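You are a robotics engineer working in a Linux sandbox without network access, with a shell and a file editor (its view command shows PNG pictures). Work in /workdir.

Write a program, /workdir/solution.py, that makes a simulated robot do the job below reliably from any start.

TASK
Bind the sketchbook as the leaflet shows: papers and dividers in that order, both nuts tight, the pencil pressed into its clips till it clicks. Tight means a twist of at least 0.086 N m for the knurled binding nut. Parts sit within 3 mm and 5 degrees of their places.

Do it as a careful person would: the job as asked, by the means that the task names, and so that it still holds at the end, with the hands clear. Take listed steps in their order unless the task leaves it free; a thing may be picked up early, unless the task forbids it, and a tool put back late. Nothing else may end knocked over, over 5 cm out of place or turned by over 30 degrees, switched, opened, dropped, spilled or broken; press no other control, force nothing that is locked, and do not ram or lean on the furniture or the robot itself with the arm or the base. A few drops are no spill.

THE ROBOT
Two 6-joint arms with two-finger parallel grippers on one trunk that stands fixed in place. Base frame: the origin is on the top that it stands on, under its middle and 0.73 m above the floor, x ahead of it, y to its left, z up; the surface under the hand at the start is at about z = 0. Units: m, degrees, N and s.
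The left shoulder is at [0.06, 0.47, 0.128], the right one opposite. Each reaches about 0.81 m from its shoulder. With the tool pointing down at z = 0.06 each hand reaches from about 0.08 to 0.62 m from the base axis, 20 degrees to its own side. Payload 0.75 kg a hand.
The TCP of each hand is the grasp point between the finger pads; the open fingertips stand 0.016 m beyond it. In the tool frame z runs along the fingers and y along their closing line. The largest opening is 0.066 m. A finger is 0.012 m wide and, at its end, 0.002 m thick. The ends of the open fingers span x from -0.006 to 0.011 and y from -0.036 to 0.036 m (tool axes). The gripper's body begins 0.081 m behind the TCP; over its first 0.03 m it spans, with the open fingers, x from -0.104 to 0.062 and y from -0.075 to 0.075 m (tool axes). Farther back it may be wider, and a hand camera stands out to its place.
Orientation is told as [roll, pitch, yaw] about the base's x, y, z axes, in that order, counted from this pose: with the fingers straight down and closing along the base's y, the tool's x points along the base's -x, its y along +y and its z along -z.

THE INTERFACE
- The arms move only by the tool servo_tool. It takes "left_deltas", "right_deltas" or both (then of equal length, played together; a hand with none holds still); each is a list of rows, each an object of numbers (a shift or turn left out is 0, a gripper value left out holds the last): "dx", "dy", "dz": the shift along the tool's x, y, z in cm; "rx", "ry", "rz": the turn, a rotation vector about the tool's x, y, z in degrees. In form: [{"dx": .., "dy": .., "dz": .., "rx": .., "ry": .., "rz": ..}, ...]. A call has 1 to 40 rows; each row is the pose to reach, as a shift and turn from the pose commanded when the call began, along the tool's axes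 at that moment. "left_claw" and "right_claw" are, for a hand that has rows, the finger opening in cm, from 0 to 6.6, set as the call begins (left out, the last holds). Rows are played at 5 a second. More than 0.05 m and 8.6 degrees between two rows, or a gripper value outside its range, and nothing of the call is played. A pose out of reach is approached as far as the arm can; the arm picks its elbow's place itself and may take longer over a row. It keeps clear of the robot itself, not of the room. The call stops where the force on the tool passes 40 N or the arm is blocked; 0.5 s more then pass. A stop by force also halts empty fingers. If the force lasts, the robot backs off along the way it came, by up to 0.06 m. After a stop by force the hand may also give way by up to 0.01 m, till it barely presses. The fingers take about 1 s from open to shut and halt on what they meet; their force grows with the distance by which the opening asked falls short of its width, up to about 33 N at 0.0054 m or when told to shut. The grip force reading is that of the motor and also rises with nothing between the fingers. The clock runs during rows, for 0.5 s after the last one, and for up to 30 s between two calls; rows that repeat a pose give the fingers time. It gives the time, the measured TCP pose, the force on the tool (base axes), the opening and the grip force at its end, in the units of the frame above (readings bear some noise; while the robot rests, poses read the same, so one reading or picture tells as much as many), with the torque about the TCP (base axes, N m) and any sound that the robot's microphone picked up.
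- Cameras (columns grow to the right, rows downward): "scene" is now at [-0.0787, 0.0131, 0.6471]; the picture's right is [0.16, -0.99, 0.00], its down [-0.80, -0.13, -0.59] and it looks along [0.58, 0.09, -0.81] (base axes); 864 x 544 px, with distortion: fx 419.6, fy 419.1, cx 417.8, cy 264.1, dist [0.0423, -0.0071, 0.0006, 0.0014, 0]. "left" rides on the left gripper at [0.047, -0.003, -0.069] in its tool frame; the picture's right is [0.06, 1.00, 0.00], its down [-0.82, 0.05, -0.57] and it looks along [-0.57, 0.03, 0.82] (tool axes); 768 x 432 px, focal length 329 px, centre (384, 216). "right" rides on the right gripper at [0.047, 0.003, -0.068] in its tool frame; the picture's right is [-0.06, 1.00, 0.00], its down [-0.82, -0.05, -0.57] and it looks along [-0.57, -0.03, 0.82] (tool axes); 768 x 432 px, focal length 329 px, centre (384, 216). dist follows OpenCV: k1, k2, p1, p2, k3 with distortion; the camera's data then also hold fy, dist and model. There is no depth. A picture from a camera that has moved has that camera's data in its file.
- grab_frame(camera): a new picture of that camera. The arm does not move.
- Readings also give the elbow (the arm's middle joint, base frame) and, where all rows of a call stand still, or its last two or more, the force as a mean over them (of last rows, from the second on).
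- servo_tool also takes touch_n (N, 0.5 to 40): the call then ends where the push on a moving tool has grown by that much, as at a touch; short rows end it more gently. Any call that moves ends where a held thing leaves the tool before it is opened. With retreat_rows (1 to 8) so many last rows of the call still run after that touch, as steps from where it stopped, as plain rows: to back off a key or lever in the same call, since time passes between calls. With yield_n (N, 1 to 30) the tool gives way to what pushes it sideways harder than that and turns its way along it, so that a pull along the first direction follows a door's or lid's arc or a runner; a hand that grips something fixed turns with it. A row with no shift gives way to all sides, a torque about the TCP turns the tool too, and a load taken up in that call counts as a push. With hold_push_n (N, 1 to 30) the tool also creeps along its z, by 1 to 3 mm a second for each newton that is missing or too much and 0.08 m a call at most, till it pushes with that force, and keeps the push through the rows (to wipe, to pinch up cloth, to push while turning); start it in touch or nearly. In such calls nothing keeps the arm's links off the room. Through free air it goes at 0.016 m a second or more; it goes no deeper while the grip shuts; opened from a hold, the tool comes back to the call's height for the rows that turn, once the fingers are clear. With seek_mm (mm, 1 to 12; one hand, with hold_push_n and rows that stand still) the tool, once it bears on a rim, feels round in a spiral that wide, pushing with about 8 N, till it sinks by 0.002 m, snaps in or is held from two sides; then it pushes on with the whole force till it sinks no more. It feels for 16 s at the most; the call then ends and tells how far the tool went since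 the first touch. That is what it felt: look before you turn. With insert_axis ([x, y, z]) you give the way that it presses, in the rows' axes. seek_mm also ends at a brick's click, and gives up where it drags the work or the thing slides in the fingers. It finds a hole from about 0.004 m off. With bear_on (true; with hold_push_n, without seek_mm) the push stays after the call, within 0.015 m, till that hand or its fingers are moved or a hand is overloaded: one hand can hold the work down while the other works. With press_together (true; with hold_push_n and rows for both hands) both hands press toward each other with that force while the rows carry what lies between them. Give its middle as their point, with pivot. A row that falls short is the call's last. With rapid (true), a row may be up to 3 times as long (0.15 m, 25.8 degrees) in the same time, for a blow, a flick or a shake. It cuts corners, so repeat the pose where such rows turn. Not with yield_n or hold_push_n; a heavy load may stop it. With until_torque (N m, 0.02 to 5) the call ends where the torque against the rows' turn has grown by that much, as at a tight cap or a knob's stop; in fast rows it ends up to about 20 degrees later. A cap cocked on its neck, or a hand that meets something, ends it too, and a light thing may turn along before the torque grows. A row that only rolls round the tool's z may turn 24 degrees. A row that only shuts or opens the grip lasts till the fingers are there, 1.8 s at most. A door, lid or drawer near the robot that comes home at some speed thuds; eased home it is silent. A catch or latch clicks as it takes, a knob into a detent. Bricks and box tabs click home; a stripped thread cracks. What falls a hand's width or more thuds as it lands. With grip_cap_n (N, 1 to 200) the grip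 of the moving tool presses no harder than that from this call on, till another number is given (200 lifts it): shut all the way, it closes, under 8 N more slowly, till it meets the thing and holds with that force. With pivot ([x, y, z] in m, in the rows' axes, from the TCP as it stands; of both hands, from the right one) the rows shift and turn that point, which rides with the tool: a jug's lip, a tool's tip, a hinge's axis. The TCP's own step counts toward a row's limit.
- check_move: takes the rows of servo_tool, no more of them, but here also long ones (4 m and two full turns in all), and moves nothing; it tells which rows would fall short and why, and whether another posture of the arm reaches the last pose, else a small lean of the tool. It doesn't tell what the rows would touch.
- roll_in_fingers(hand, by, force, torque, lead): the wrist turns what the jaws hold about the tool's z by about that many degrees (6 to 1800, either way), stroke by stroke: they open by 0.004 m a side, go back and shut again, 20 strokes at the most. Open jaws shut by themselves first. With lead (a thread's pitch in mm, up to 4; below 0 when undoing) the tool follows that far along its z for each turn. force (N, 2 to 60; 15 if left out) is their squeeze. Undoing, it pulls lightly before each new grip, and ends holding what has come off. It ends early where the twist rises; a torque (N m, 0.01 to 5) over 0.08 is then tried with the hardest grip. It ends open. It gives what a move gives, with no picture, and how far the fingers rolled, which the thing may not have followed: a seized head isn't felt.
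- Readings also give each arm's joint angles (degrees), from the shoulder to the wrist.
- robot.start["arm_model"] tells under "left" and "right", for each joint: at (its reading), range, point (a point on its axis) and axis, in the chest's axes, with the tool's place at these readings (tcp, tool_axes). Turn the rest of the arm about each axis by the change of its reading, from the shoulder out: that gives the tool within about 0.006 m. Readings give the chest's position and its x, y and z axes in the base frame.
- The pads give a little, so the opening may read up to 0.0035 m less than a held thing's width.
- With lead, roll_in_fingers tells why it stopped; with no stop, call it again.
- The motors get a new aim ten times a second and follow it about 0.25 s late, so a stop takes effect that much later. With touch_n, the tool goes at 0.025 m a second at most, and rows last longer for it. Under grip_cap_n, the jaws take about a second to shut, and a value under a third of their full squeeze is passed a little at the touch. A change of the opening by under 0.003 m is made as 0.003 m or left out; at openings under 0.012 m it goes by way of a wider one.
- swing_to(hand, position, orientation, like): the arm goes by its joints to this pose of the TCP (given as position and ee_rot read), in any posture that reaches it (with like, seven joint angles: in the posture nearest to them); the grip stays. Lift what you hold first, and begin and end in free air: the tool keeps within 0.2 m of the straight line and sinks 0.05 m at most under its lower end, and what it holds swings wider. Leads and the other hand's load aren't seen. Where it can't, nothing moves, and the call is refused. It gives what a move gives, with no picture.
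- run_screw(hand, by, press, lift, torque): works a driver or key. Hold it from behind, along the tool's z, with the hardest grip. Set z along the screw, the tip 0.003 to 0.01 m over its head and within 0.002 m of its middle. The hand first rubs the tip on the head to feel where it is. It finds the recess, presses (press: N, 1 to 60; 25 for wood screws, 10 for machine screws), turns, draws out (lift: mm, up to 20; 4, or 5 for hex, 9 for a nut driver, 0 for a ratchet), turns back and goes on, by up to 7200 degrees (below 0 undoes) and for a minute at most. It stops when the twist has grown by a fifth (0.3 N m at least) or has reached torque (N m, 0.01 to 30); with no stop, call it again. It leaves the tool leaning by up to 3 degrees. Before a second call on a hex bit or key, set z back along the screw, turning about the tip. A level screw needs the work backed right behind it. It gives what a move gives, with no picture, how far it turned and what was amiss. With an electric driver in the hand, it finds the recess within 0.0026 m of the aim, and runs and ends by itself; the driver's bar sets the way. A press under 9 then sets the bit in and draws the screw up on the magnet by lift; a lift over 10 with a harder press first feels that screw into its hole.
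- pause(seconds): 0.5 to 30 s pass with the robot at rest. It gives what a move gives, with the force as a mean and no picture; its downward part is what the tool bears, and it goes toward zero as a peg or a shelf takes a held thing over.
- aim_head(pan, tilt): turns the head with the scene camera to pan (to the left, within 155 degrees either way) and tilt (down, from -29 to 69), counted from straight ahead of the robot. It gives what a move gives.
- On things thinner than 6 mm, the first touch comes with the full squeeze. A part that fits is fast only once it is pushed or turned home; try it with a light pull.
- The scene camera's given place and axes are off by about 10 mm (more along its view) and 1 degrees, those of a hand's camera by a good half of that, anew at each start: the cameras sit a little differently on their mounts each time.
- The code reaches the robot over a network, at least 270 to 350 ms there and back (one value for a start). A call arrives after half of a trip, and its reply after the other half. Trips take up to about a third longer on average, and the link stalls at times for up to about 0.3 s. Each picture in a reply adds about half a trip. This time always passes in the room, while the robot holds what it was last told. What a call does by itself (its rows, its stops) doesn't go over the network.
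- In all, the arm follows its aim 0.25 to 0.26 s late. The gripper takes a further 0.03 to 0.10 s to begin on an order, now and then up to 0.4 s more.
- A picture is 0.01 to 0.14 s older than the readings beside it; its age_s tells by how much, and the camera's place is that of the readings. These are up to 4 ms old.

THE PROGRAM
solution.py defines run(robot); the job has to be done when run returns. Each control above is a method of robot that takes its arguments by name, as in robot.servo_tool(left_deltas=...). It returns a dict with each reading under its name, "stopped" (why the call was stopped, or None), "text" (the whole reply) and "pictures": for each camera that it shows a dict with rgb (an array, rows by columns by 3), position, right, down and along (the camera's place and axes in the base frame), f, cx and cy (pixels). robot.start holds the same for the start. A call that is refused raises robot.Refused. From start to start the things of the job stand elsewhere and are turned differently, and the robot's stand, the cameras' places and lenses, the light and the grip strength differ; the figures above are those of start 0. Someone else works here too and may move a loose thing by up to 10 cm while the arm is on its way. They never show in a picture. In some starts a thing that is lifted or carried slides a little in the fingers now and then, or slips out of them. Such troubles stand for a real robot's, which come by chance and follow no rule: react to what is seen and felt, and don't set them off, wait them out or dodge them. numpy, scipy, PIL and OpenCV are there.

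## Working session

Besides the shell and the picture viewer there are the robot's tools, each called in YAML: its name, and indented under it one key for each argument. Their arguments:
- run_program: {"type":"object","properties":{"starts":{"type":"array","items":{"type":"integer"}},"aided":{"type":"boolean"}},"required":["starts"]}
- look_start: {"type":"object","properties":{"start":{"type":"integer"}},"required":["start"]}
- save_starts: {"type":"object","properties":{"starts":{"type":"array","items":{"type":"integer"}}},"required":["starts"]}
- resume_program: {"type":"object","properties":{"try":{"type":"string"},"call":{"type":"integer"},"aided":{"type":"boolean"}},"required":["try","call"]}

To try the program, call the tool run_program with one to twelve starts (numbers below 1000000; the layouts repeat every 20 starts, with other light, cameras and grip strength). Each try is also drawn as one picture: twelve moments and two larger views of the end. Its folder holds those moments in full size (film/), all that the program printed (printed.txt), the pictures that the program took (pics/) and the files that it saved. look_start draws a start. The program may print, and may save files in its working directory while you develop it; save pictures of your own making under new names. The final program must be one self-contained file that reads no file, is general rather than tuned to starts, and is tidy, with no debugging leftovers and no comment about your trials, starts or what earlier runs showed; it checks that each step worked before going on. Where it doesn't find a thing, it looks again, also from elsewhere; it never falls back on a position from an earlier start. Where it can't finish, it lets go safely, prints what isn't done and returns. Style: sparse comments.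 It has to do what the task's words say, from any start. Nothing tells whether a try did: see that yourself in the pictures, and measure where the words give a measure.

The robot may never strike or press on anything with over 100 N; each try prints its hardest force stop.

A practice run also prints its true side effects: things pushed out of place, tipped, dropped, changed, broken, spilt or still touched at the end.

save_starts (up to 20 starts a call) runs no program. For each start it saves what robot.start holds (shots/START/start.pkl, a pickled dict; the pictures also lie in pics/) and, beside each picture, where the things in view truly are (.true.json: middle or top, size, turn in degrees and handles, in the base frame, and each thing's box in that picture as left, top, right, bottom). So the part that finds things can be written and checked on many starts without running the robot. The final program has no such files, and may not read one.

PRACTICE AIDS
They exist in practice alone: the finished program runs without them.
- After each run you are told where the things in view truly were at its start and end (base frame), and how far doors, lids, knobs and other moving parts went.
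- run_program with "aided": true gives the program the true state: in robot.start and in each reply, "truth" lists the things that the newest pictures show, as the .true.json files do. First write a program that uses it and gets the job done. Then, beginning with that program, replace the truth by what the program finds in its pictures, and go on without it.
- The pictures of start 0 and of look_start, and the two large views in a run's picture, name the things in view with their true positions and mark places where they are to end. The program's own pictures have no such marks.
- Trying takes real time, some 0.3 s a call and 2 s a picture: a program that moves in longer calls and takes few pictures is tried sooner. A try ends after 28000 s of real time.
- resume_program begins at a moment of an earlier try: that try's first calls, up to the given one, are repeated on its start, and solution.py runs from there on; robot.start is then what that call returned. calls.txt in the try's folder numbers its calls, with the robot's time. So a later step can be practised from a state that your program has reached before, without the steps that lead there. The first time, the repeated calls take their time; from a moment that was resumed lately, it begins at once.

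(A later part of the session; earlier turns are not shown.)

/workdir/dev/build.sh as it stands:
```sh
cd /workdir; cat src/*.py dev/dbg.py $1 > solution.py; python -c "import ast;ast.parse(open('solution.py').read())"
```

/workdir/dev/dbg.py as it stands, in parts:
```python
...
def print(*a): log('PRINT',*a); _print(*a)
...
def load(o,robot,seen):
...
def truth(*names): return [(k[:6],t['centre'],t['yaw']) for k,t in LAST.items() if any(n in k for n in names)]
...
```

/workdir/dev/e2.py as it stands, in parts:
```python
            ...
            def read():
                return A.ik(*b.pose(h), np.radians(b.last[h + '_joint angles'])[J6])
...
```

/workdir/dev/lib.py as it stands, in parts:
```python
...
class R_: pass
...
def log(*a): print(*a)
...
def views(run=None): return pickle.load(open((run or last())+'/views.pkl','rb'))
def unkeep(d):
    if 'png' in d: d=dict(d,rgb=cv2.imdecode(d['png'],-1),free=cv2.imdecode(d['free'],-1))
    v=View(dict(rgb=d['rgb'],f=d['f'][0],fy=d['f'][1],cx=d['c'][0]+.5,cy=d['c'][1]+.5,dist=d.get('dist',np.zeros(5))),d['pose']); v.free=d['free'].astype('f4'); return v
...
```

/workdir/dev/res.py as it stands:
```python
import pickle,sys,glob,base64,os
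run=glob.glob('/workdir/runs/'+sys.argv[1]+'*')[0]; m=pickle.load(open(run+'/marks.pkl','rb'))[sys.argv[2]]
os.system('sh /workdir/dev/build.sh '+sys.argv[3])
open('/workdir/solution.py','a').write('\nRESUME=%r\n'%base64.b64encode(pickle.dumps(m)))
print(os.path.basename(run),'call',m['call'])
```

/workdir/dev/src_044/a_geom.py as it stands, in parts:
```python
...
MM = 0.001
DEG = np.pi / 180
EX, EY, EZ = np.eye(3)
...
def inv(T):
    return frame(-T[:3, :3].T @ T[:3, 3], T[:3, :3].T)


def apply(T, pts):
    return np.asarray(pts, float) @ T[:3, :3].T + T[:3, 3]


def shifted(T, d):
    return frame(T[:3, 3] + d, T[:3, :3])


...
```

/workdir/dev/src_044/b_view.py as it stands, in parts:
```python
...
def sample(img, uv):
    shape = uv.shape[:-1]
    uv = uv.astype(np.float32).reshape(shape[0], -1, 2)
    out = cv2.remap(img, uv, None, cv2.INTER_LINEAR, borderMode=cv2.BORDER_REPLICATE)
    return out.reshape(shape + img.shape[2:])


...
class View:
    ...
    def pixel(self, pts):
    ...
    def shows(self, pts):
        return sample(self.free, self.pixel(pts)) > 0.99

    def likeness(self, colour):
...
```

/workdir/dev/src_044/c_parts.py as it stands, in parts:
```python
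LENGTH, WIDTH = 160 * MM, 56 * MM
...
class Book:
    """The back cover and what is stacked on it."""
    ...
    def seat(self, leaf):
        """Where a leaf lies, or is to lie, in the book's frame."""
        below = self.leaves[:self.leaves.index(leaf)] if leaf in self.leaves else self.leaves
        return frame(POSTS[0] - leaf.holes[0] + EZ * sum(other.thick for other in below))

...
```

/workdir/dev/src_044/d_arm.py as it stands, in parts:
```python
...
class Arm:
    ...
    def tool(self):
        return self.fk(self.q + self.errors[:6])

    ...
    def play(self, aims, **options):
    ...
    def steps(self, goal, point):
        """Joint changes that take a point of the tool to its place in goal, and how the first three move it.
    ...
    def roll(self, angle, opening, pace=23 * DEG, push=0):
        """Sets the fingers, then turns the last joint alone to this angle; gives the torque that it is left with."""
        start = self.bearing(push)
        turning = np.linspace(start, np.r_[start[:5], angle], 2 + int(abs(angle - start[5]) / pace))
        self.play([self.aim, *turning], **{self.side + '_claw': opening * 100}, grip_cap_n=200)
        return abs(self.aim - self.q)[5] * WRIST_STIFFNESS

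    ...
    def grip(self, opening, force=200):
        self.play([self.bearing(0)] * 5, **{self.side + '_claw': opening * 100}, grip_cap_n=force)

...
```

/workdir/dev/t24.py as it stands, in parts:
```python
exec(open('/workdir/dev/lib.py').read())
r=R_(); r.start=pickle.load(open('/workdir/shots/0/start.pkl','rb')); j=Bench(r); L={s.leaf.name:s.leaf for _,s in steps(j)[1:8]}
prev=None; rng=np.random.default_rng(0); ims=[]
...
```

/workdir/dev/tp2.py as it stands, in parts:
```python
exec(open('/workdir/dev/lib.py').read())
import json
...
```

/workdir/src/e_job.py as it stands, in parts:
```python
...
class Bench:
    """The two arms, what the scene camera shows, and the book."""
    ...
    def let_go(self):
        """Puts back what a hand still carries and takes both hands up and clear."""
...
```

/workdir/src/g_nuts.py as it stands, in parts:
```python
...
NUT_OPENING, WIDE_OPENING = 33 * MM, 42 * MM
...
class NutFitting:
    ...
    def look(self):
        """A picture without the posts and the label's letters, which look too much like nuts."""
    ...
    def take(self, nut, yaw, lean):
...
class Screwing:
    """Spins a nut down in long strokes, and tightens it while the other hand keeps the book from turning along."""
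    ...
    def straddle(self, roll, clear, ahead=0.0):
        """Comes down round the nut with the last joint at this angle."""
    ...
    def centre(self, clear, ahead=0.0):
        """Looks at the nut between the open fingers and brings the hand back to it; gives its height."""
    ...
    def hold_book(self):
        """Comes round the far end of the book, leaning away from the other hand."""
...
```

```bash
cd /workdir && cat dev/x9.py | head -60; for r in 036 037 038; do echo == $r; cut -c1-190 runs/${r}_start1/log.txt | grep -vE "nut on|off \[" | tail -22; done
```

```text
def screw(arm,end,pace,push,**opt):
    pressed=arm.bearing(push); q0=arm.q.copy()
    turning=np.linspace(pressed,np.r_[pressed[:5],end],2+int(abs(end-pressed[5])/pace))
    ease=[] if 'until_torque' in opt else [np.r_[arm.bearing(0)[:5],end]]
    try: arm.play([arm.aim,*turning,*ease],**{arm.side+'_claw':0},grip_cap_n=200,**opt)
    except Trouble as t: pass
    r=arm.reply
    log('    screw',push,opt,'turned',(arm.q[5]-q0[5])/DEG,'twist',(arm.aim-arm.q)[5]*10,'open',arm.opening*1e3,arm.tool[:3,3]*1e3,r[arm.side+'_force'],r[arm.side+'_torque'],truth('knurl','back'))
def fast(arm,end,opening,push):
    pressed=arm.bearing(push); q0=arm.q.copy()
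    turning=list(np.linspace(pressed,np.r_[pressed[:5],end],2+int(abs(end-pressed[5])/(70*DEG))))
    path=[arm.aim,*turning,np.r_[arm.bearing(0)[:5],end]]
    base=inv(arm.fk(arm.aim))
    arm.send([base@arm.fk(a) for a in path],**{arm.side+'_claw':opening*100},grip_cap_n=200,rapid=True); arm.aim=path[-1]
    r=arm.reply
    log('    fast',push,r['stopped'],'turned',(arm.q[5]-q0[5])/DEG,'twist',(arm.aim-arm.q)[5]*10,'open',arm.opening*1e3,arm.tool[:3,3]*1e3,truth('knurl','back'))
    if r['stopped']: arm.aim,arm.adrift=arm.q,True
def resumed(bench):
    WALL[0]=28*60
    for post in (0,1):
        t=Tightening(bench,post); arm=t.arm; book=bench.book
        end=arm.clockwise*(arm.limits[5,1]-4*DEG)
        bench.visit_book(arm); bench.park(t.holder)
        t.straddle(arm.q[5],4*MM)
        xy=arm.tool[:2,3].copy()
        def back(angle):
            arm.roll(angle,NUT_OPENING)
            log('    back',arm.tool[:3,3]*1e3)
            goal=frame([*xy,book.height+3.5*MM+TIP],arm.tool[:3,:3])
            if norm(arm.miss(goal)[:3])>2*MM:
                arm.move(goal,pace=0.005); log('    centred',arm.miss(goal)*U6)
        quick=post==1
        for k in range(6):
            back(-end)
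            if quick and k in (1,2):
                try: fast(arm,end,0,13); continue
                except bench.robot.Refused as e: log('refused',e); quick=False
            screw(arm,end,23*DEG,13)
        back(-end)
        screw(arm,end,12*DEG,20,until_torque=0.11)
        for tq in (0.11,0.16):
            back(0)
            screw(arm,arm.clockwise*100*DEG,8*DEG,20,until_torque=tq)
        arm.release(NUT_OPENING)
        arm.move(raised(arm.tool,0.1),pace=0.015); arm.resync()
        book.nuts[post]=0.047
        mark(bench,'tight%d'%post)
== 036
    ~~~~~~~~~~~~~^^^^^^^^^^^^^^^^^^^^^^^^^^^^^^^^^^^^^^^
  File "solution.py", line 1512, in straddle
    arm.move(above)
    ~~~~~~~~^^^^^^^
  File "solution.py", line 752, in move
    self.play(aims + aims[-1:] * 3, **options)
    ~~~~~~~~~^^^^^^^^^^^^^^^^^^^^^^^^^^^^^^^^^
  File "solution.py", line 1758, in play
    try: return _play(self,aims,**k)
                ~~~~~^^^^^^^^^^^^^^^
  File "solution.py", line 730, in play
    self.send([base @ self.fk(aim) for aim in path[i:i + 40]], **options)
    ~~~~~~~~~^^^^^^^^^^^^^^^^^^^^^^^^^^^^^^^^^^^^^^^^^^^^^^^^^^^^^^^^^^^^
  File "solution.py", line 720, in send
    self.take(self.robot.servo_tool(**{self.side + '_deltas': rows}, **options))
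              ~~~~~~~~~~~~~~~~~~~~~^^^^^^^^^^^^^^^^^^^^^^^^^^^^^^^^^^^^^^^^^^^^
  File "solution.py", line 1768, in call
    if time.time()-T0>WALL[0]: raise KeyboardInterrupt('wall')
                               ^^^^^^^^^^^^^^^^^^^^^^^^^^^^^^^
KeyboardInterrupt: wall

wall Tue Dec 29 08:16:40 2026 Tue Dec 29 08:51:57 2026
== 037
    ~~~~~~~~~~~~^^
  File "solution.py", line 969, in let_go
    arm.grip(OPEN)
    ~~~~~~~~^^^^^^
  File "solution.py", line 832, in grip
    self.play([self.bearing(0)] * 5, **{self.side + '_claw': opening * 100}, grip_cap_n=force)
    ~~~~~~~~~^^^^^^^^^^^^^^^^^^^^^^^^^^^^^^^^^^^^^^^^^^^^^^^^^^^^^^^^^^^^^^^^^^^^^^^^^^^^^^^^^
  File "solution.py", line 1764, in play
    try: return _play(self,aims,**k)
                ~~~~~^^^^^^^^^^^^^^^
  File "solution.py", line 730, in play
    self.send([base @ self.fk(aim) for aim in path[i:i + 40]], **options)
    ~~~~~~~~~^^^^^^^^^^^^^^^^^^^^^^^^^^^^^^^^^^^^^^^^^^^^^^^^^^^^^^^^^^^^
  File "solution.py", line 720, in send
    self.take(self.robot.servo_tool(**{self.side + '_deltas': rows}, **options))
              ~~~~~~~~~~~~~~~~~~~~~^^^^^^^^^^^^^^^^^^^^^^^^^^^^^^^^^^^^^^^^^^^^
  File "solution.py", line 1774, in call
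    if time.time()-T0>WALL[0]: raise KeyboardInterrupt('wall')
                               ^^^^^^^^^^^^^^^^^^^^^^^^^^^^^^^
KeyboardInterrupt: wall

wall Tue Dec 29 08:56:34 2026 Tue Dec 29 09:28:46 2026
== 038
 977 17.0m #6 STOP stopped in row 12 (right hand): the arm was blocked (hand on something outside); the commanded pose is now the measured one
Traceback (most recent call last):
  File "solution.py", line 1813, in run
    resumed(job)
    ~~~~~~~^^^^^
  File "solution.py", line 1853, in resumed
    back(-end)
    ~~~~^^^^^^
  File "solution.py", line 1846, in back
    arm.roll(angle,NUT_OPENING)
    ~~~~~~~~^^^^^^^^^^^^^^^^^^^
  File "solution.py", line 824, in roll
    self.play([self.aim, *turning], **{self.side + '_claw': opening * 100}, grip_cap_n=200)
    ~~~~~~~~~^^^^^^^^^^^^^^^^^^^^^^^^^^^^^^^^^^^^^^^^^^^^^^^^^^^^^^^^^^^^^^^^^^^^^^^^^^^^^^
  File "solution.py", line 1764, in play
    try: return _play(self,aims,**k)
                ~~~~~^^^^^^^^^^^^^^^
  File "solution.py", line 735, in play
    raise Trouble(f'the {self.side} arm was stopped: {self.reply["stopped"]}')
<run_path>.Trouble: the right arm was stopped: stopped in row 12 (right hand): the arm was blocked (hand on something outside); the commanded pose is now the measured one

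wall Tue Dec 29 09:35:36 2026 Tue Dec 29 09:52:34 2026
```

```bash
cd /workdir && cat > dev/t25.py <<'EOF'
exec(open('/workdir/dev/lib.py').read())
r=R_(); r.start=pickle.load(open('/workdir/shots/0/start.pkl','rb')); j=Bench(r); leaves=[s.leaf for _,s in steps(j)[1:8]]; names=[l.name for l in leaves]
import collections; pos=collections.defaultdict(list); neg=collections.defaultdict(list)
def cover(view,leaf,pose):
    pts=apply(pose,np.mgrid[-1:1:21j,-1:1:7j,1:1:1j].reshape(3,-1).T*[0.46*LENGTH,0.4*leaf.width,leaf.thick])
    return float(sample(view.likeness(leaf.colour),view.pixel(pts))[view.shows(pts)].mean())
for f in sorted(glob.glob('/workdir/runs/04[234]*/views.pkl')):
    V=[d for d in pickle.load(open(f,'rb')) if d['tag']=='lies']
    last={d['leaf']:d for d in V}
    for n,d in last.items():
        k=names.index(n); v=unkeep(d); pos[n].append((round(cover(v,leaves[k],d['T']),2),f.split('/')[-2][-2:]))
        if k<6:
            b=Book(); b.leaves+=leaves[:k+1]; T=d['T']@inv(b.seat(leaves[k]))@shifted(b.seat(leaves[k+1]),-EZ*leaves[k+1].thick)
            neg[names[k+1]].append(round(cover(v,leaves[k+1],T),2))
for n in names: print(n,sorted(pos[n])[:4],'neg',sorted(neg[n])[-4:])
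EOF
python dev/t25.py; cat > dev/x10.py <<'EOF'
def resumed(bench):
    WALL[0]=60*60
    s=Screwing(bench,1); arm,holder=s.arm,s.holder; book=bench.book
    mid=arm.limits[5,1]-62*DEG; cw=arm.clockwise
    s.hold_book(); s.straddle(mid,3*MM,2*MM)
    def yaws():
        arm.look(); t=truth('knurl','back'); n=min((x for x in t if x[0].startswith('knurl')),key=lambda x:x[1][1]); b=[x for x in t if x[0].startswith('back')]
        return 'nut %s z %s book %s'%(n[2],n[1][2],b[0][2] if b else '?')
    def rd(tag,see=False): log(tag,'q5 %.1f lag %.3f'%(arm.q[5]/DEG*cw,(arm.aim-arm.q)[5]*10*cw),'tq',np.array(arm.reply['right_torque']),'open',arm.opening*1e3,'F',arm.reply['right_grasp_force'],arm.tool[:3,3]*1e3,yaws() if see else '')
    def prep(half,clear=3,ahead=2):
        arm.roll(mid-cw*half*DEG,WIDE_OPENING,10*DEG); rd('back')
        if holder.opening>0.06: holder.grip(0,20)
        s.centre(clear*MM,ahead*MM)
    def inc(d,**k):
        a=arm.aim.copy(); a[5]+=cw*d*DEG; arm.play([a],**k)
    def full(half,clear=3,ahead=2,push=0,pace=10):
        prep(half,clear,ahead); arm.roll(mid+cw*half*DEG,0,pace*DEG,push); rd('STROKE %s %s %s %s %s'%(half,clear,ahead,push,pace),True)
    try:
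        log(yaws())
        for h in (54,30,30): full(h)
        prep(30); arm.grip(0); rd('gripped',True)
        for k in range(12): inc(6); rd(' +6',True)
        prep(15); arm.grip(0); rd('gripped',True)
        for k in range(10): inc(1); rd(' +1',k%3==2)
        arm.take(bench.robot.pause(seconds=1.5)); rd('paused',True)
        for k in range(10): inc(-1); rd(' -1',k>2)
        for k in range(3): inc(-5); rd(' -5',True)
        for c,a,p,v in ((3,2,0,10),(1,2,0,10),(1,4,0,10),(3,4,0,10),(3,0,0,10),(3,2,0,23),(3,2,0,4)): full(18,c,a,p,v)
    except Trouble as t: log('TROUBLE',t)
    bench.let_go()
EOF
python dev/res.py 044_start59 "tightening the left nut" dev/x10.py
```

```text
white block [(0.93, '47'), (0.94, '69'), (0.95, '32'), (0.95, '48')] neg []
red divider [(0.94, '40'), (0.96, '20'), (0.97, '21'), (0.97, '22')] neg [0.0, 0.0, 0.0, 0.0]
brown block [(0.89, '40'), (0.95, '26'), (0.95, '44'), (0.96, '25')] neg [0.0, 0.0, 0.0, 0.0]
yellow divider [(0.65, '53'), (0.77, '23'), (0.78, '32'), (0.82, '24')] neg [0.47, 0.49, 0.51, 0.52]
black block [(0.01, '24'), (0.67, '49'), (0.67, '79'), (0.68, '29')] neg [0.0, 0.0, 0.0, 0.0]
front cover [(0.77, '58'), (0.78, '26'), (0.78, '32'), (0.78, '52')] neg [0.0, 0.0, 0.0, 0.0]
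spine strip [(0.71, '44'), (0.75, '40'), (0.76, '52'), (0.76, '53')] neg [0.0, 0.0, 0.0, 0.0]
044_start59 call 519
```

```bash
cd /workdir; ls; wc -l src/*.py dev/dbg.py dev/x10.py; ls runs | tail -20
```

```text
dev
pics
runs
shots
solution.py
src
start0
v
  102 src/a_geom.py
  267 src/b_view.py
  140 src/c_parts.py
  152 src/c_small.py
  305 src/d_arm.py
  242 src/e_job.py
  152 src/f_leaves.py
  364 src/g_nuts.py
  138 src/h_pencil.py
   40 src/z_main.py
   80 dev/dbg.py
   30 dev/x10.py
 2012 total
043_start44
043_start45
043_start46
043_start47
043_start48
043_start49
043_start50
043_start51
044_start33
044_start52
044_start53
044_start54
044_start55
044_start56
044_start57
044_start58
044_start59
044_start69
044_start74
044_start79
```

```bash
cd /workdir; cat dev/x10.py; cat src/g_nuts.py
```

```text
def resumed(bench):
    WALL[0]=60*60
    s=Screwing(bench,1); arm,holder=s.arm,s.holder; book=bench.book
    mid=arm.limits[5,1]-62*DEG; cw=arm.clockwise
    s.hold_book(); s.straddle(mid,3*MM,2*MM)
    def yaws():
        arm.look(); t=truth('knurl','back'); n=min((x for x in t if x[0].startswith('knurl')),key=lambda x:x[1][1]); b=[x for x in t if x[0].startswith('back')]
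        return 'nut %s z %s book %s'%(n[2],n[1][2],b[0][2] if b else '?')
    def rd(tag,see=False): log(tag,'q5 %.1f lag %.3f'%(arm.q[5]/DEG*cw,(arm.aim-arm.q)[5]*10*cw),'tq',np.array(arm.reply['right_torque']),'open',arm.opening*1e3,'F',arm.reply['right_grasp_force'],arm.tool[:3,3]*1e3,yaws() if see else '')
    def prep(half,clear=3,ahead=2):
        arm.roll(mid-cw*half*DEG,WIDE_OPENING,10*DEG); rd('back')
        if holder.opening>0.06: holder.grip(0,20)
        s.centre(clear*MM,ahead*MM)
    def inc(d,**k):
        a=arm.aim.copy(); a[5]+=cw*d*DEG; arm.play([a],**k)
    def full(half,clear=3,ahead=2,push=0,pace=10):
        prep(half,clear,ahead); arm.roll(mid+cw*half*DEG,0,pace*DEG,push); rd('STROKE %s %s %s %s %s'%(half,clear,ahead,push,pace),True)
    try:
        log(yaws())
        for h in (54,30,30): full(h)
        prep(30); arm.grip(0); rd('gripped',True)
        for k in range(12): inc(6); rd(' +6',True)
        prep(15); arm.grip(0); rd('gripped',True)
        for k in range(10): inc(1); rd(' +1',k%3==2)
        arm.take(bench.robot.pause(seconds=1.5)); rd('paused',True)
        for k in range(10): inc(-1); rd(' -1',k>2)
        for k in range(3): inc(-5); rd(' -5',True)
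        for c,a,p,v in ((3,2,0,10),(1,2,0,10),(1,4,0,10),(3,4,0,10),(3,0,0,10),(3,2,0,23),(3,2,0,4)): full(18,c,a,p,v)
    except Trouble as t: log('TROUBLE',t)
    bench.let_go()


TURNING_PLACE = np.array([0.12, 0.2, 0])
TIPS = np.array([[10, 0, 17], [-4, 0, 16]]) * MM
NUT_OPENING, WIDE_OPENING = 33 * MM, 42 * MM
LABEL = box(66 * MM, 20 * MM, 35 * MM, 37 * MM) + EY * 3 * MM
# Where a hand looks for nuts: the side, y and a row of x.
LANES = [(0, 0.2, (0.14, 0.25, 0.36, 0.45)), (0, 0.03, (0.14, 0.25, 0.36)), (0, 0.37, (0.25, 0.36, 0.45)),
         (1, -0.2, (0.14, 0.25, 0.36, 0.45))]


class NutFitting:
    """Finds a nut, stands it upright if need be, and slides it over the plain end of a post."""

    def __init__(self, bench, post):
        self.bench, self.book, self.post = bench, bench.book, post
        self.arm, self.held, self.tried = None, None, False

    def __call__(self, again):
        if again:
            self.bench.square_book(self.bench.left)
            if self.tried and self.sits():
                return
        nut, views = self.search()
        for _ in range(6):
            yaw, lean = self.choose_grip(nut, views)
            self.take(nut, yaw, lean)
            if lean == 0 and tilt_of(nut) < 10 * DEG:
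                self.slide_on()
                return check(self.sits(), 'the nut does not sit on its post')
            nut, views = self.inspect(self.turn(lean, wrap(self.tilt_in(nut, yaw))))
            check(nut is not None, 'the nut rolled away')
        raise Trouble('the nut does not stand upright')

    def look(self):
        """A picture without the posts and the label's letters, which look too much like nuts."""
        view = self.arm.look()
        sizes = [(11, 11, 36, 52) if self.tried and k == self.post else (24, 24, 36, 58) for k in (0, 1)]
        for part in [LABEL] + [post + box(*size) * MM for post, size in zip(POSTS, sizes)]:
            if np.all(apply(inv(view.pose) @ self.book.pose, part)[:, 2] > 0.02):
                view.hide(apply(self.book.pose, part))
        return view

    def search(self):
        bench, refuted = self.bench, []

        def allowed(p):
            return 0.04 < p[0] < bench.leaflet + 0.06 and abs(p[1]) < 0.55
        for side, y, xs in LANES:
            arm, sightings = bench.arms[side], []
            self.arm = arm
            for x in xs:
                bench.travel(arm, hand_down([x, y, 0.18], 0))
                view = self.look()
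                sightings += [(score - 0.15 * self.book.covers(T[:3, 3], 15 * MM), T) for score, T in find_nuts(view, allowed)]
                keep('scan', view)  #D
            log('sightings', *[fmt(s) + fmt(T[:3, 3] * 1e3) for s, T in sorted(sightings, key=lambda m: -m[0])[:8]])  #D
            fresh = 0
            for score, pose in sorted(sightings, key=lambda match: -match[0]):
                if score > 0.18 and fresh < 5 and all(norm((pose[:3, 3] - p)[:2]) > 15 * MM for p in refuted):
                    nut, views = self.inspect(pose[:3, 3])
                    if nut is not None:
                        return nut, views
                    fresh, refuted = fresh + 1, refuted + [pose[:3, 3]]
        raise Trouble('no nut is in sight')

    def inspect(self, near):
        """Looks closely from several sides; gives the pose of the nut near this point, or None, and the pictures."""
        bench, arm, views, score, nut = self.bench, self.arm, [], 0, None
        floors = (0, BOARD) + (self.book.height - 4 * MM, self.book.height) * bool(self.book.covers(near, 10 * MM))
        for yaw in np.array([-90, 0, -180, 90]) * arm.sign * DEG:
            goal = hand_down([*near[:2], CRUISE], yaw)
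            if bench.fits(arm, goal, max(bench.leaflet - 10 * MM, near[0] + 10 * MM)):
                bench.travel(arm, goal)
                views.append(self.look())
                score, nut = match_nut(views, near, 22 * MM if len(views) == 1 else 14 * MM, floors=floors)
                log('  inspect', score, nut[:3, 3] * 1e3, tilt_of(nut) / DEG, np.arctan2(nut[1, 2], nut[0, 2]) / DEG)  #D
                keep('inspect', views[-1], T=nut, shape='nut_edges')  #D
                near = nut[:3, 3]
                if score < 0.15 or (len(views) > 1 and not 0.22 < score < 0.45):
                    break
        on_post = np.linalg.norm((apply(self.book.pose, POSTS) - near)[:, :2], axis=1).min() < 5 * MM
        if on_post or score < 0.33 + 0.12 * self.book.covers(near, 5 * MM):
            return None, views
        return nut if 10 * DEG < tilt_of(nut) < 170 * DEG else right_way_up(views, nut), views

    @staticmethod
    def tilt_in(nut, yaw):
        """The nut's tilt, signed as the lean of a hand at this yaw."""
        axis = rot(-EZ * yaw) @ nut[:3, 2]
        return np.arctan2(axis[0] + 1e-6, axis[2])

    @staticmethod
    def grip_pose(nut, yaw, lean):
        tool = backed(hand_down(nut[:3, 3], yaw, lean), TIP - 6 * MM)
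        short = lowest(nut, NUT_EDGES[:, :3]) + 0.5 * MM - lowest(tool, TIPS)
        return backed(tool, np.clip(short / np.cos(lean), 0, 2.5 * MM))

    def choose_grip(self, nut, views):
        """The yaw and lean at which the fingers have room and that leave the least to turn."""
        bench, arm, tilt = self.bench, self.arm, tilt_of(nut)
        across = 10 * DEG < tilt < 170 * DEG
        yaws = np.arctan2(nut[1, 2], nut[0, 2]) + np.array([0, np.pi]) if across else np.arange(-180, 180, 15) * DEG
        grips = [(yaw, lean * DEG) for yaw in yaws for lean in (0, -6, 6, -12, 12, -25, 25)]
        if tilt > 170 * DEG and norm((nut[:3, 3] - self.turning_place())[:2]) < 25 * MM:
            grips.append((self.turning_yaw(35 * DEG), 35 * DEG))
        fingers = np.array([[x + 2 * MM + x * up * 45, side * (NUT_OPENING / 2 + y + 0.3 * up * (y > 0)), TIP - up]
                            for x in (-7 * MM, 0, 7 * MM) for y in (-2 * MM, 5 * MM) for side in (1, -1)
                            for up in np.arange(0, 30, 4) * MM])

        def cost(grip):
            tool = self.grip_pose(nut, *grip)
            leaflet = max(bench.leaflet - 5 * MM, nut[0, 3] + 10 * MM)
            if not all(bench.fits(arm, backed(tool, d), leaflet) for d in (0, 0.03)):
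                return np.inf
            left_over = abs(self.tilt_in(nut, grip[0]) - grip[1])
            if tilt > 170 * DEG:
                left_over = -DEG * 90 if grip[1] > 30 * DEG else abs(grip[1])
            return 10 * blocked(views, apply(tool, fingers)).mean() + 2 * left_over + 0.05 * abs(arm.solve(tool)[5])
        costs = [cost(grip) for grip in grips]
        log('  grip', np.array(grips[np.argmin(costs)]) / DEG, min(costs), blocked(views, apply(self.grip_pose(nut, *grips[np.argmin(costs)]), fingers)).mean())  #D
        check(min(costs) < np.inf, 'the nut is out of reach')
        return grips[np.argmin(costs)]

    def take(self, nut, yaw, lean):
        arm = self.arm
        self.bench.travel(arm, backed(self.grip_pose(nut, yaw, lean), 0.028))
        view = arm.look()
        shifts = np.mgrid[-20:21, -20:21, 0:1].T[0] * 0.4 * MM
        scores = nut_scores(view, nut, shifts)
        guess = shifted(nut, shifts[np.unravel_index(np.argmax(scores), scores.shape)])
        found = fit(view, nut_edges, guess, spread(2, 0.5, 0.3, 5), (4, 2.5, 2))
        log('  take', scores.max(), found.share, gap(nut, found.pose) * U6)  #D
        keep('take', view, T=found.pose, shape='nut_edges')  #D
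        check(scores.max() > 0.2, 'the nut is not where it was')
        nut = shifted(nut, (found.pose[:3, 3] - nut[:3, 3]) * [1, 1, 0])
        goal = self.grip_pose(nut, yaw, lean)
        arm.grip(NUT_OPENING)
        arm.move(backed(goal, 12 * MM), pace=0.01)
        arm.land(goal, tolerance=0.5 * MM, short=0.5 * MM, above=3 * MM if lean else 6 * MM)
        log('  at', arm.miss(goal) * U6)  #D
        self.held = inv(arm.tool) @ nut
        self.held[1, 3] = 0
        arm.seize(2 * NUT_RADIUS, 200, 'nut')
        arm.move(backed(arm.tool, 0.035), pace=0.012)

    def turning_place(self):
        return TURNING_PLACE * [1, self.arm.sign, 1]

    def turning_yaw(self, lean):
        """The yaw at which a hand with this lean has its body over the bare strip of table in front of the robot."""
        yaws = self.arm.sign * np.array([65, 45, 25]) * DEG + np.pi * (lean > 0)
        place = self.turning_place() + EZ * TIP
        return next((yaw for yaw in yaws if self.bench.fits(self.arm, hand_down(place, yaw, lean), np.inf)), yaws[-1])

    def turn(self, lean, tilt):
        """Sets the nut down with the hand leaning the other way, so that it ends nearer to upright; gives the place."""
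        arm, place = self.arm, self.turning_place()
        after = np.clip(lean - tilt, -40 * DEG, 35 * DEG)
        if abs(wrap(tilt + after - lean)) > 110 * DEG:
            after = lean
        tool = hand_down([0, 0, 0], self.turning_yaw(after), after)
        low = min(lowest(tool @ self.held, NUT_EDGES[:, :3]), lowest(tool, TIPS))
        goal = shifted(tool, place - (tool @ self.held)[:3, 3] * [1, 1, 0] + EZ * (0.5 * MM - low))
        self.bench.travel(arm, shifted(goal, EZ * 0.02))
        arm.land(goal, tolerance=3 * MM)
        log('  turned', lean / DEG, after / DEG, tilt / DEG, arm.miss(goal) * U6)  #D
        keep('turn', arm.look(), T=arm.tool @ self.held, shape='nut_edges')  #D
        arm.release(NUT_OPENING - 4 * MM)
        keep('turn', arm.look())  #D
        arm.grip(OPEN)
        arm.move(backed(arm.tool, 0.04), pace=0.012)
        return place + EZ * NUT_FOOT

    def see_held(self):
        arm, view = self.arm, self.arm.look()
        guesses = [arm.tool @ nudged(self.held, np.r_[0, 0, 0, EY * lean * DEG]) for lean in (0, -20, 20)]
        found = fit_nut(view, guesses, spread(2, 0.7, 8, 0.01))
        log('  nut held', found.share, (inv(arm.tool) @ found.pose)[:3, 3] * 1e3, tilt_of(found.pose) / DEG, relief(view, found.pose))  #D
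        keep('nut held', view, T=found.pose, shape='lambda e: NUT_FACE')  #D
        check(abs(arm.opening - 2 * NUT_RADIUS) < 3 * MM and found.share > 0.4, 'the nut is not in the fingers')
        check(relief(view, found.pose) < 0.09, 'the nut is upside down')
        view.hide(apply(found.pose, NUT_EDGES[:, :3]))
        self.held = inv(arm.tool) @ found.pose
        return view

    def over(self, z, aside=0.0):
        """The tool's pose that has the nut upright, with its foot this far over the top of the post."""
        book, arm = self.book, self.arm
        hand = hand_down([0, 0, 0], yaw_of(book.pose) + np.pi * (arm.sign < 0))
        axis = (hand @ self.held)[:3, 2]
        if axis[2] < np.cos(6 * DEG):
            hand = frame([0, 0, 0], rot(np.cross(axis, EZ))) @ hand
        foot = apply(book.pose, POSTS[self.post] + [aside * arm.sign, 0, POST_TOP + z])
        return shifted(hand, foot - apply(hand @ self.held, -EZ * NUT_FOOT))

    def miss(self):
        return apply(inv(self.book.pose) @ self.arm.tool @ self.held, -EZ * NUT_FOOT) - POSTS[self.post] - EZ * POST_TOP

    def slide_on(self):
        """Sets the nut on the post, trying round about if it doesn't sink. Once it has sunk it can't be lifted off."""
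        arm, book, source = self.arm, self.book, self.arm.source
        self.bench.travel(arm, self.over(10 * MM, 10 * MM), 0.09)
        for offset in np.array([0 * EX, 0 * EX, -EX, EY, -EY, EX]) * 1.3 * MM:
            arm.move(self.over(8 * MM, (14 if self.tried else 10) * MM), pace=0.01)
            self.bench.see_posts(self.see_held(), [self.post])
            book.pose = book.pose @ frame(offset)
            foot = apply(self.held, -EZ * NUT_FOOT)
            arm.move(self.over(6 * MM), pace=0.01)
            arm.line_up(self.over(0), foot, 0.4 * MM, (2.5 * MM, 8 * MM), 6)
            arm.source, self.tried = None, True
            arm.sink(apply(self.over(-5.5 * MM), foot)[2], foot)
            log('  sunk', self.miss() * 1e3)  #D
            if self.miss()[2] > -4.5 * MM:
                arm.wiggle()
                log('  wiggled', self.miss() * 1e3)  #D
            if self.miss()[2] < -2.8 * MM:
                break
            arm.move(shifted(arm.tool, EZ * 12 * MM), pace=0.01)
            book.pose = level(book.pose, 0)
        else:
            arm.source = source
            raise Trouble('the nut does not go onto its post')
        arm.release(NUT_OPENING)
        arm.move(raised(arm.tool, 0.1), pace=0.015)
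        arm.grip(OPEN)
        book.pose = level(book.pose, 0)

    def sits(self):
        """Looks whether the nut is on its post; if so the book notes it."""
        arm, book = self.arm, self.book
        at = apply(book.pose, POSTS[self.post] + EZ * (POST_TOP + 3 * MM))
        self.bench.travel(arm, hand_down(at + EZ * 0.037, yaw_of(book.pose) + np.pi * (arm.sign < 0)))
        nut = see_nut_on(arm, at, 2)
        sits = nut is not None and norm(nut - at) < 6 * MM
        if sits:
            book.nuts[self.post] = at[2]
        return sits


def see_nut_on(arm, near, doubt):
    """The middle of an upright nut near this point, whose height is known to within doubt millimetres, or None."""
    view = arm.look()
    shifts = np.mgrid[-20:21, -20:21, 0:1].T[0] * 0.45 * MM
    scores = nut_scores(view, frame(near), shifts)
    best = near + shifts[np.unravel_index(np.argmax(scores), scores.shape)]
    guesses = [frame(p + EZ * z * doubt * MM) for p in (best, near) for z in (0, -1, 1)]
    found = fit_nut(view, guesses, spread(3, doubt, 0.5, 0.01))
    log('  nut on', scores.max(), found.share, found.pose[:3, 3] * 1e3)  #D
    keep('nut on', view, T=found.pose, shape='lambda e: NUT_FACE')  #D
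    return found.pose[:3, 3] if scores.max() > 0.5 and found.share > 0.62 else None


PITCH = 0.8 * MM
TIGHT = 0.086
# A nut that is set on its post spins freely for more turns than these.
FREE_TURNS = 5.7


class Screwing:
    """Spins a nut down in long strokes, and tightens it while the other hand keeps the book from turning along."""

    def __init__(self, bench, post):
        self.bench, self.book, self.post = bench, bench.book, post
        self.arm, self.holder = bench.arms[post], bench.arms[1 - post]
        self.free, self.strokes, self.twists = FREE_TURNS * 2 * np.pi, 0, []

    def grip_pose(self, nut, clear, ahead):
        """The fingertips clear the strip by so much, and the nut lies so far ahead of the wrist's axis."""
        return frame([*nut[:2], self.book.height + clear + TIP], self.arm.tool[:3, :3]) @ frame(-EX * ahead)

    def straddle(self, roll, clear, ahead=0.0):
        """Comes down round the nut with the last joint at this angle."""
        arm, book = self.arm, self.book
        near = apply(book.pose, POSTS[self.post] + EZ * book.nuts[self.post])
        q = arm.solve(hand_down([*near[:2], 0.095], yaw_of(book.pose) + np.pi * (arm.sign < 0)))
        check(q is not None, 'the nut is out of reach')
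        above = arm.fk(np.r_[q[:5], roll] + arm.errors[:6])
        if norm(arm.miss(above)[:2]) > 0.08:
            arm.move(shifted(above, EY * arm.sign * 0.08))
        arm.move(above)
        arm.swing(arm.q)
        arm.grip(WIDE_OPENING)
        nut = see_nut_on(arm, near, 0.7)
        check(nut is not None, 'the nut is not on its post')
        arm.land(self.grip_pose(nut, clear, ahead), tolerance=MM)

    def centre(self, clear, ahead=0.0):
        """Looks at the nut between the open fingers and brings the hand back to it; gives its height."""
        arm = self.arm
        nut = see_nut_on(arm, np.r_[arm.tool[:2, 3], self.book.nuts[self.post]], 1)
        check(nut is not None, 'the nut is not between the fingers')
        goal = self.grip_pose(nut, clear, ahead)
        log('    off', arm.miss(goal)[:3] * 1e3)  #D
        if norm(arm.miss(goal)[:3]) > 1.6 * MM:
            arm.move(goal, pace=0.005)
        return nut[2]

    def stroke(self, end, pace, push):
        arm = self.arm
        twist = arm.roll(end, 0, pace, push)
        log('    spun', twist, arm.opening * 1e3, arm.tool[:3, 3] * 1e3, truth('knurl', 'back'))  #D
        check(abs(arm.opening - 2 * NUT_RADIUS) < 3 * MM, 'the fingers lost the nut')
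        return twist

    def run_down(self, again):
        """Bears lightly on the nut, so that the hand follows the thread and the book stays on the table."""
        arm, clear = self.arm, 5.5 * MM
        end = arm.clockwise * (arm.limits[5, 1] - 4 * DEG)
        self.bench.square_book(arm)
        self.bench.park(self.holder)
        self.straddle(arm.q[5], clear)
        while self.free > DEG:
            sweep = min(self.free, 2 * abs(end))
            arm.roll(end - arm.clockwise * sweep, WIDE_OPENING)
            self.centre(clear)
            self.free -= sweep
            self.book.nuts[self.post] -= PITCH * sweep / (2 * np.pi)
            self.stroke(end, 23 * DEG, 11)
            arm.press(0)
        arm.grip(WIDE_OPENING)
        arm.move(raised(arm.tool, 0.1), pace=0.015)
        arm.roll(0, OPEN)

    def hold_book(self):
        """Comes round the far end of the book, leaning away from the other hand."""
        holder = self.holder
        self.bench.square_book(holder, 7 * DEG)
        end = turned(self.book.pose, holder.sign > 0)
        goal = backed(end @ hand_down([70 * MM, 0, 22 * MM], 0, 30 * DEG), TIP)
        holder.move(raised(holder.tool, 0.1), shifted(goal, EZ * 0.07))
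        holder.move(shifted(goal, EZ * 0.03), goal, pace=0.012)
        log('  holder', holder.miss(goal) * U6)  #D
        check(norm(holder.miss(goal)[:3]) < 8 * MM, 'the fingers did not pass round the book')

    def firm(self):
        """How many strokes took so much that it can't have been friction. A seated nut rolls out of long strokes."""
        return sum(twist > 1.75 * TIGHT for twist in self.twists)

    def tighten(self, again):
        """Turns till several strokes have taken the twist that counts as tight, beyond what the wrist takes idly."""
        arm, holder, clear, ahead = self.arm, self.holder, 3 * MM, 2 * MM
        away_from_holder, seated, idle = arm.limits[5, 1] - 62 * DEG, self.book.height + NUT_FOOT, []
        self.hold_book()
        self.straddle(away_from_holder, clear, ahead)
        while len(self.twists) < (3 if self.firm() > 1 else 6):
            check(len(idle) < 14, 'the nut does not come tight')
            sweep = 36 if self.firm() else 60 if self.strokes else 108
            start, end = away_from_holder + arm.clockwise * np.array([-0.5, 0.5]) * sweep * DEG
            self.strokes += 1
            idle.append(arm.roll(start, WIDE_OPENING, 10 * DEG))
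            if len(idle) == 1:
                holder.grip(0, 20)
                check(abs(holder.opening - WIDTH) < 4 * MM, 'the fingers missed the book')
            down = self.centre(clear, ahead) < seated + 2 * MM
            twist = self.stroke(end, 10 * DEG, 0) - np.median(idle)
            log('    net', twist, idle[-1], down)  #D
            if twist > TIGHT and down:
                self.twists.append(twist)
        print(f'the {arm.side} nut took a twist of {max(self.twists):.2f} N m')
        arm.grip(WIDE_OPENING)
        holder.grip(OPEN)
        arm.move(raised(arm.tool, 0.1), pace=0.015)
        holder.move(backed(holder.tool, 0.06), pace=0.02)
```

resume_program:
  try: "044_start59"
  call: 519
  aided: true

```text
start 59: the program ran to its end; ended at 1344 s after 145 calls; force stops 0; side effects: none; picture: runs/045_start59/film.png
truly, at the start (base frame, m): back cover middle [0.259, -0.005, 0.025], turned -45.0 degrees; white paper block middle [0.303, 0.284, 0.03], turned -87.0 degrees; red divider card middle [0.284, -0.288, 0.027], turned -86.0 degrees; brown paper block middle [0.39, 0.289, 0.03], turned -87.0 degrees; yellow divider card middle [0.197, -0.294, 0.027], turned -86.0 degrees; black paper block middle [0.216, 0.279, 0.03], turned -87.0 degrees; front cover middle [0.371, -0.283, 0.033], turned -86.0 degrees; walnut spine strip middle [0.276, -0.164, 0.028], turned 4.0 degrees; knurled binding nut middle [0.105, 0.128, 0.007], turned -121.0 degrees; knurled binding nut middle [0.44, 0.133, 0.009], turned -151.0 degrees; orange pocket pencil middle [0.371, 0.163, 0.029], turned 3.0 degrees; leaflet middle [0.569, -0.01, 0.133], turned -90.0 degrees; paper parts board middle [0.311, 0.254, 0.016], turned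 -87.0 degrees; cover parts board middle [0.288, -0.259, 0.016], turned -86.0 degrees
truly, at the end (base frame, m): back cover middle [0.222, 0.038, 0.025], turned -94.0 degrees; white paper block middle [0.222, 0.037, 0.008], turned -94.0 degrees; red divider card middle [0.222, 0.033, 0.013], turned -94.0 degrees; brown paper block middle [0.222, 0.038, 0.018], turned -94.0 degrees; yellow divider card middle [0.222, 0.034, 0.023], turned -94.0 degrees; black paper block middle [0.222, 0.038, 0.028], turned -94.0 degrees; front cover middle [0.222, 0.038, 0.038], turned -94.0 degrees; walnut spine strip middle [0.241, 0.037, 0.038], turned 86.0 degrees; knurled binding nut middle [0.246, 0.091, 0.046], turned 172.0 degrees; knurled binding nut middle [0.237, -0.019, 0.046], turned -179.0 degrees; orange pocket pencil middle [0.368, 0.17, 0.029], turned 4.0 degrees; paper parts board middle [0.307, 0.26, 0.016], turned -86.0 degrees; cover parts board middle [0.288, -0.259, 0.016], turned -86.0 degrees; leaflet middle [0.571, -0.012, 0.133], turned -91.0 degrees
```

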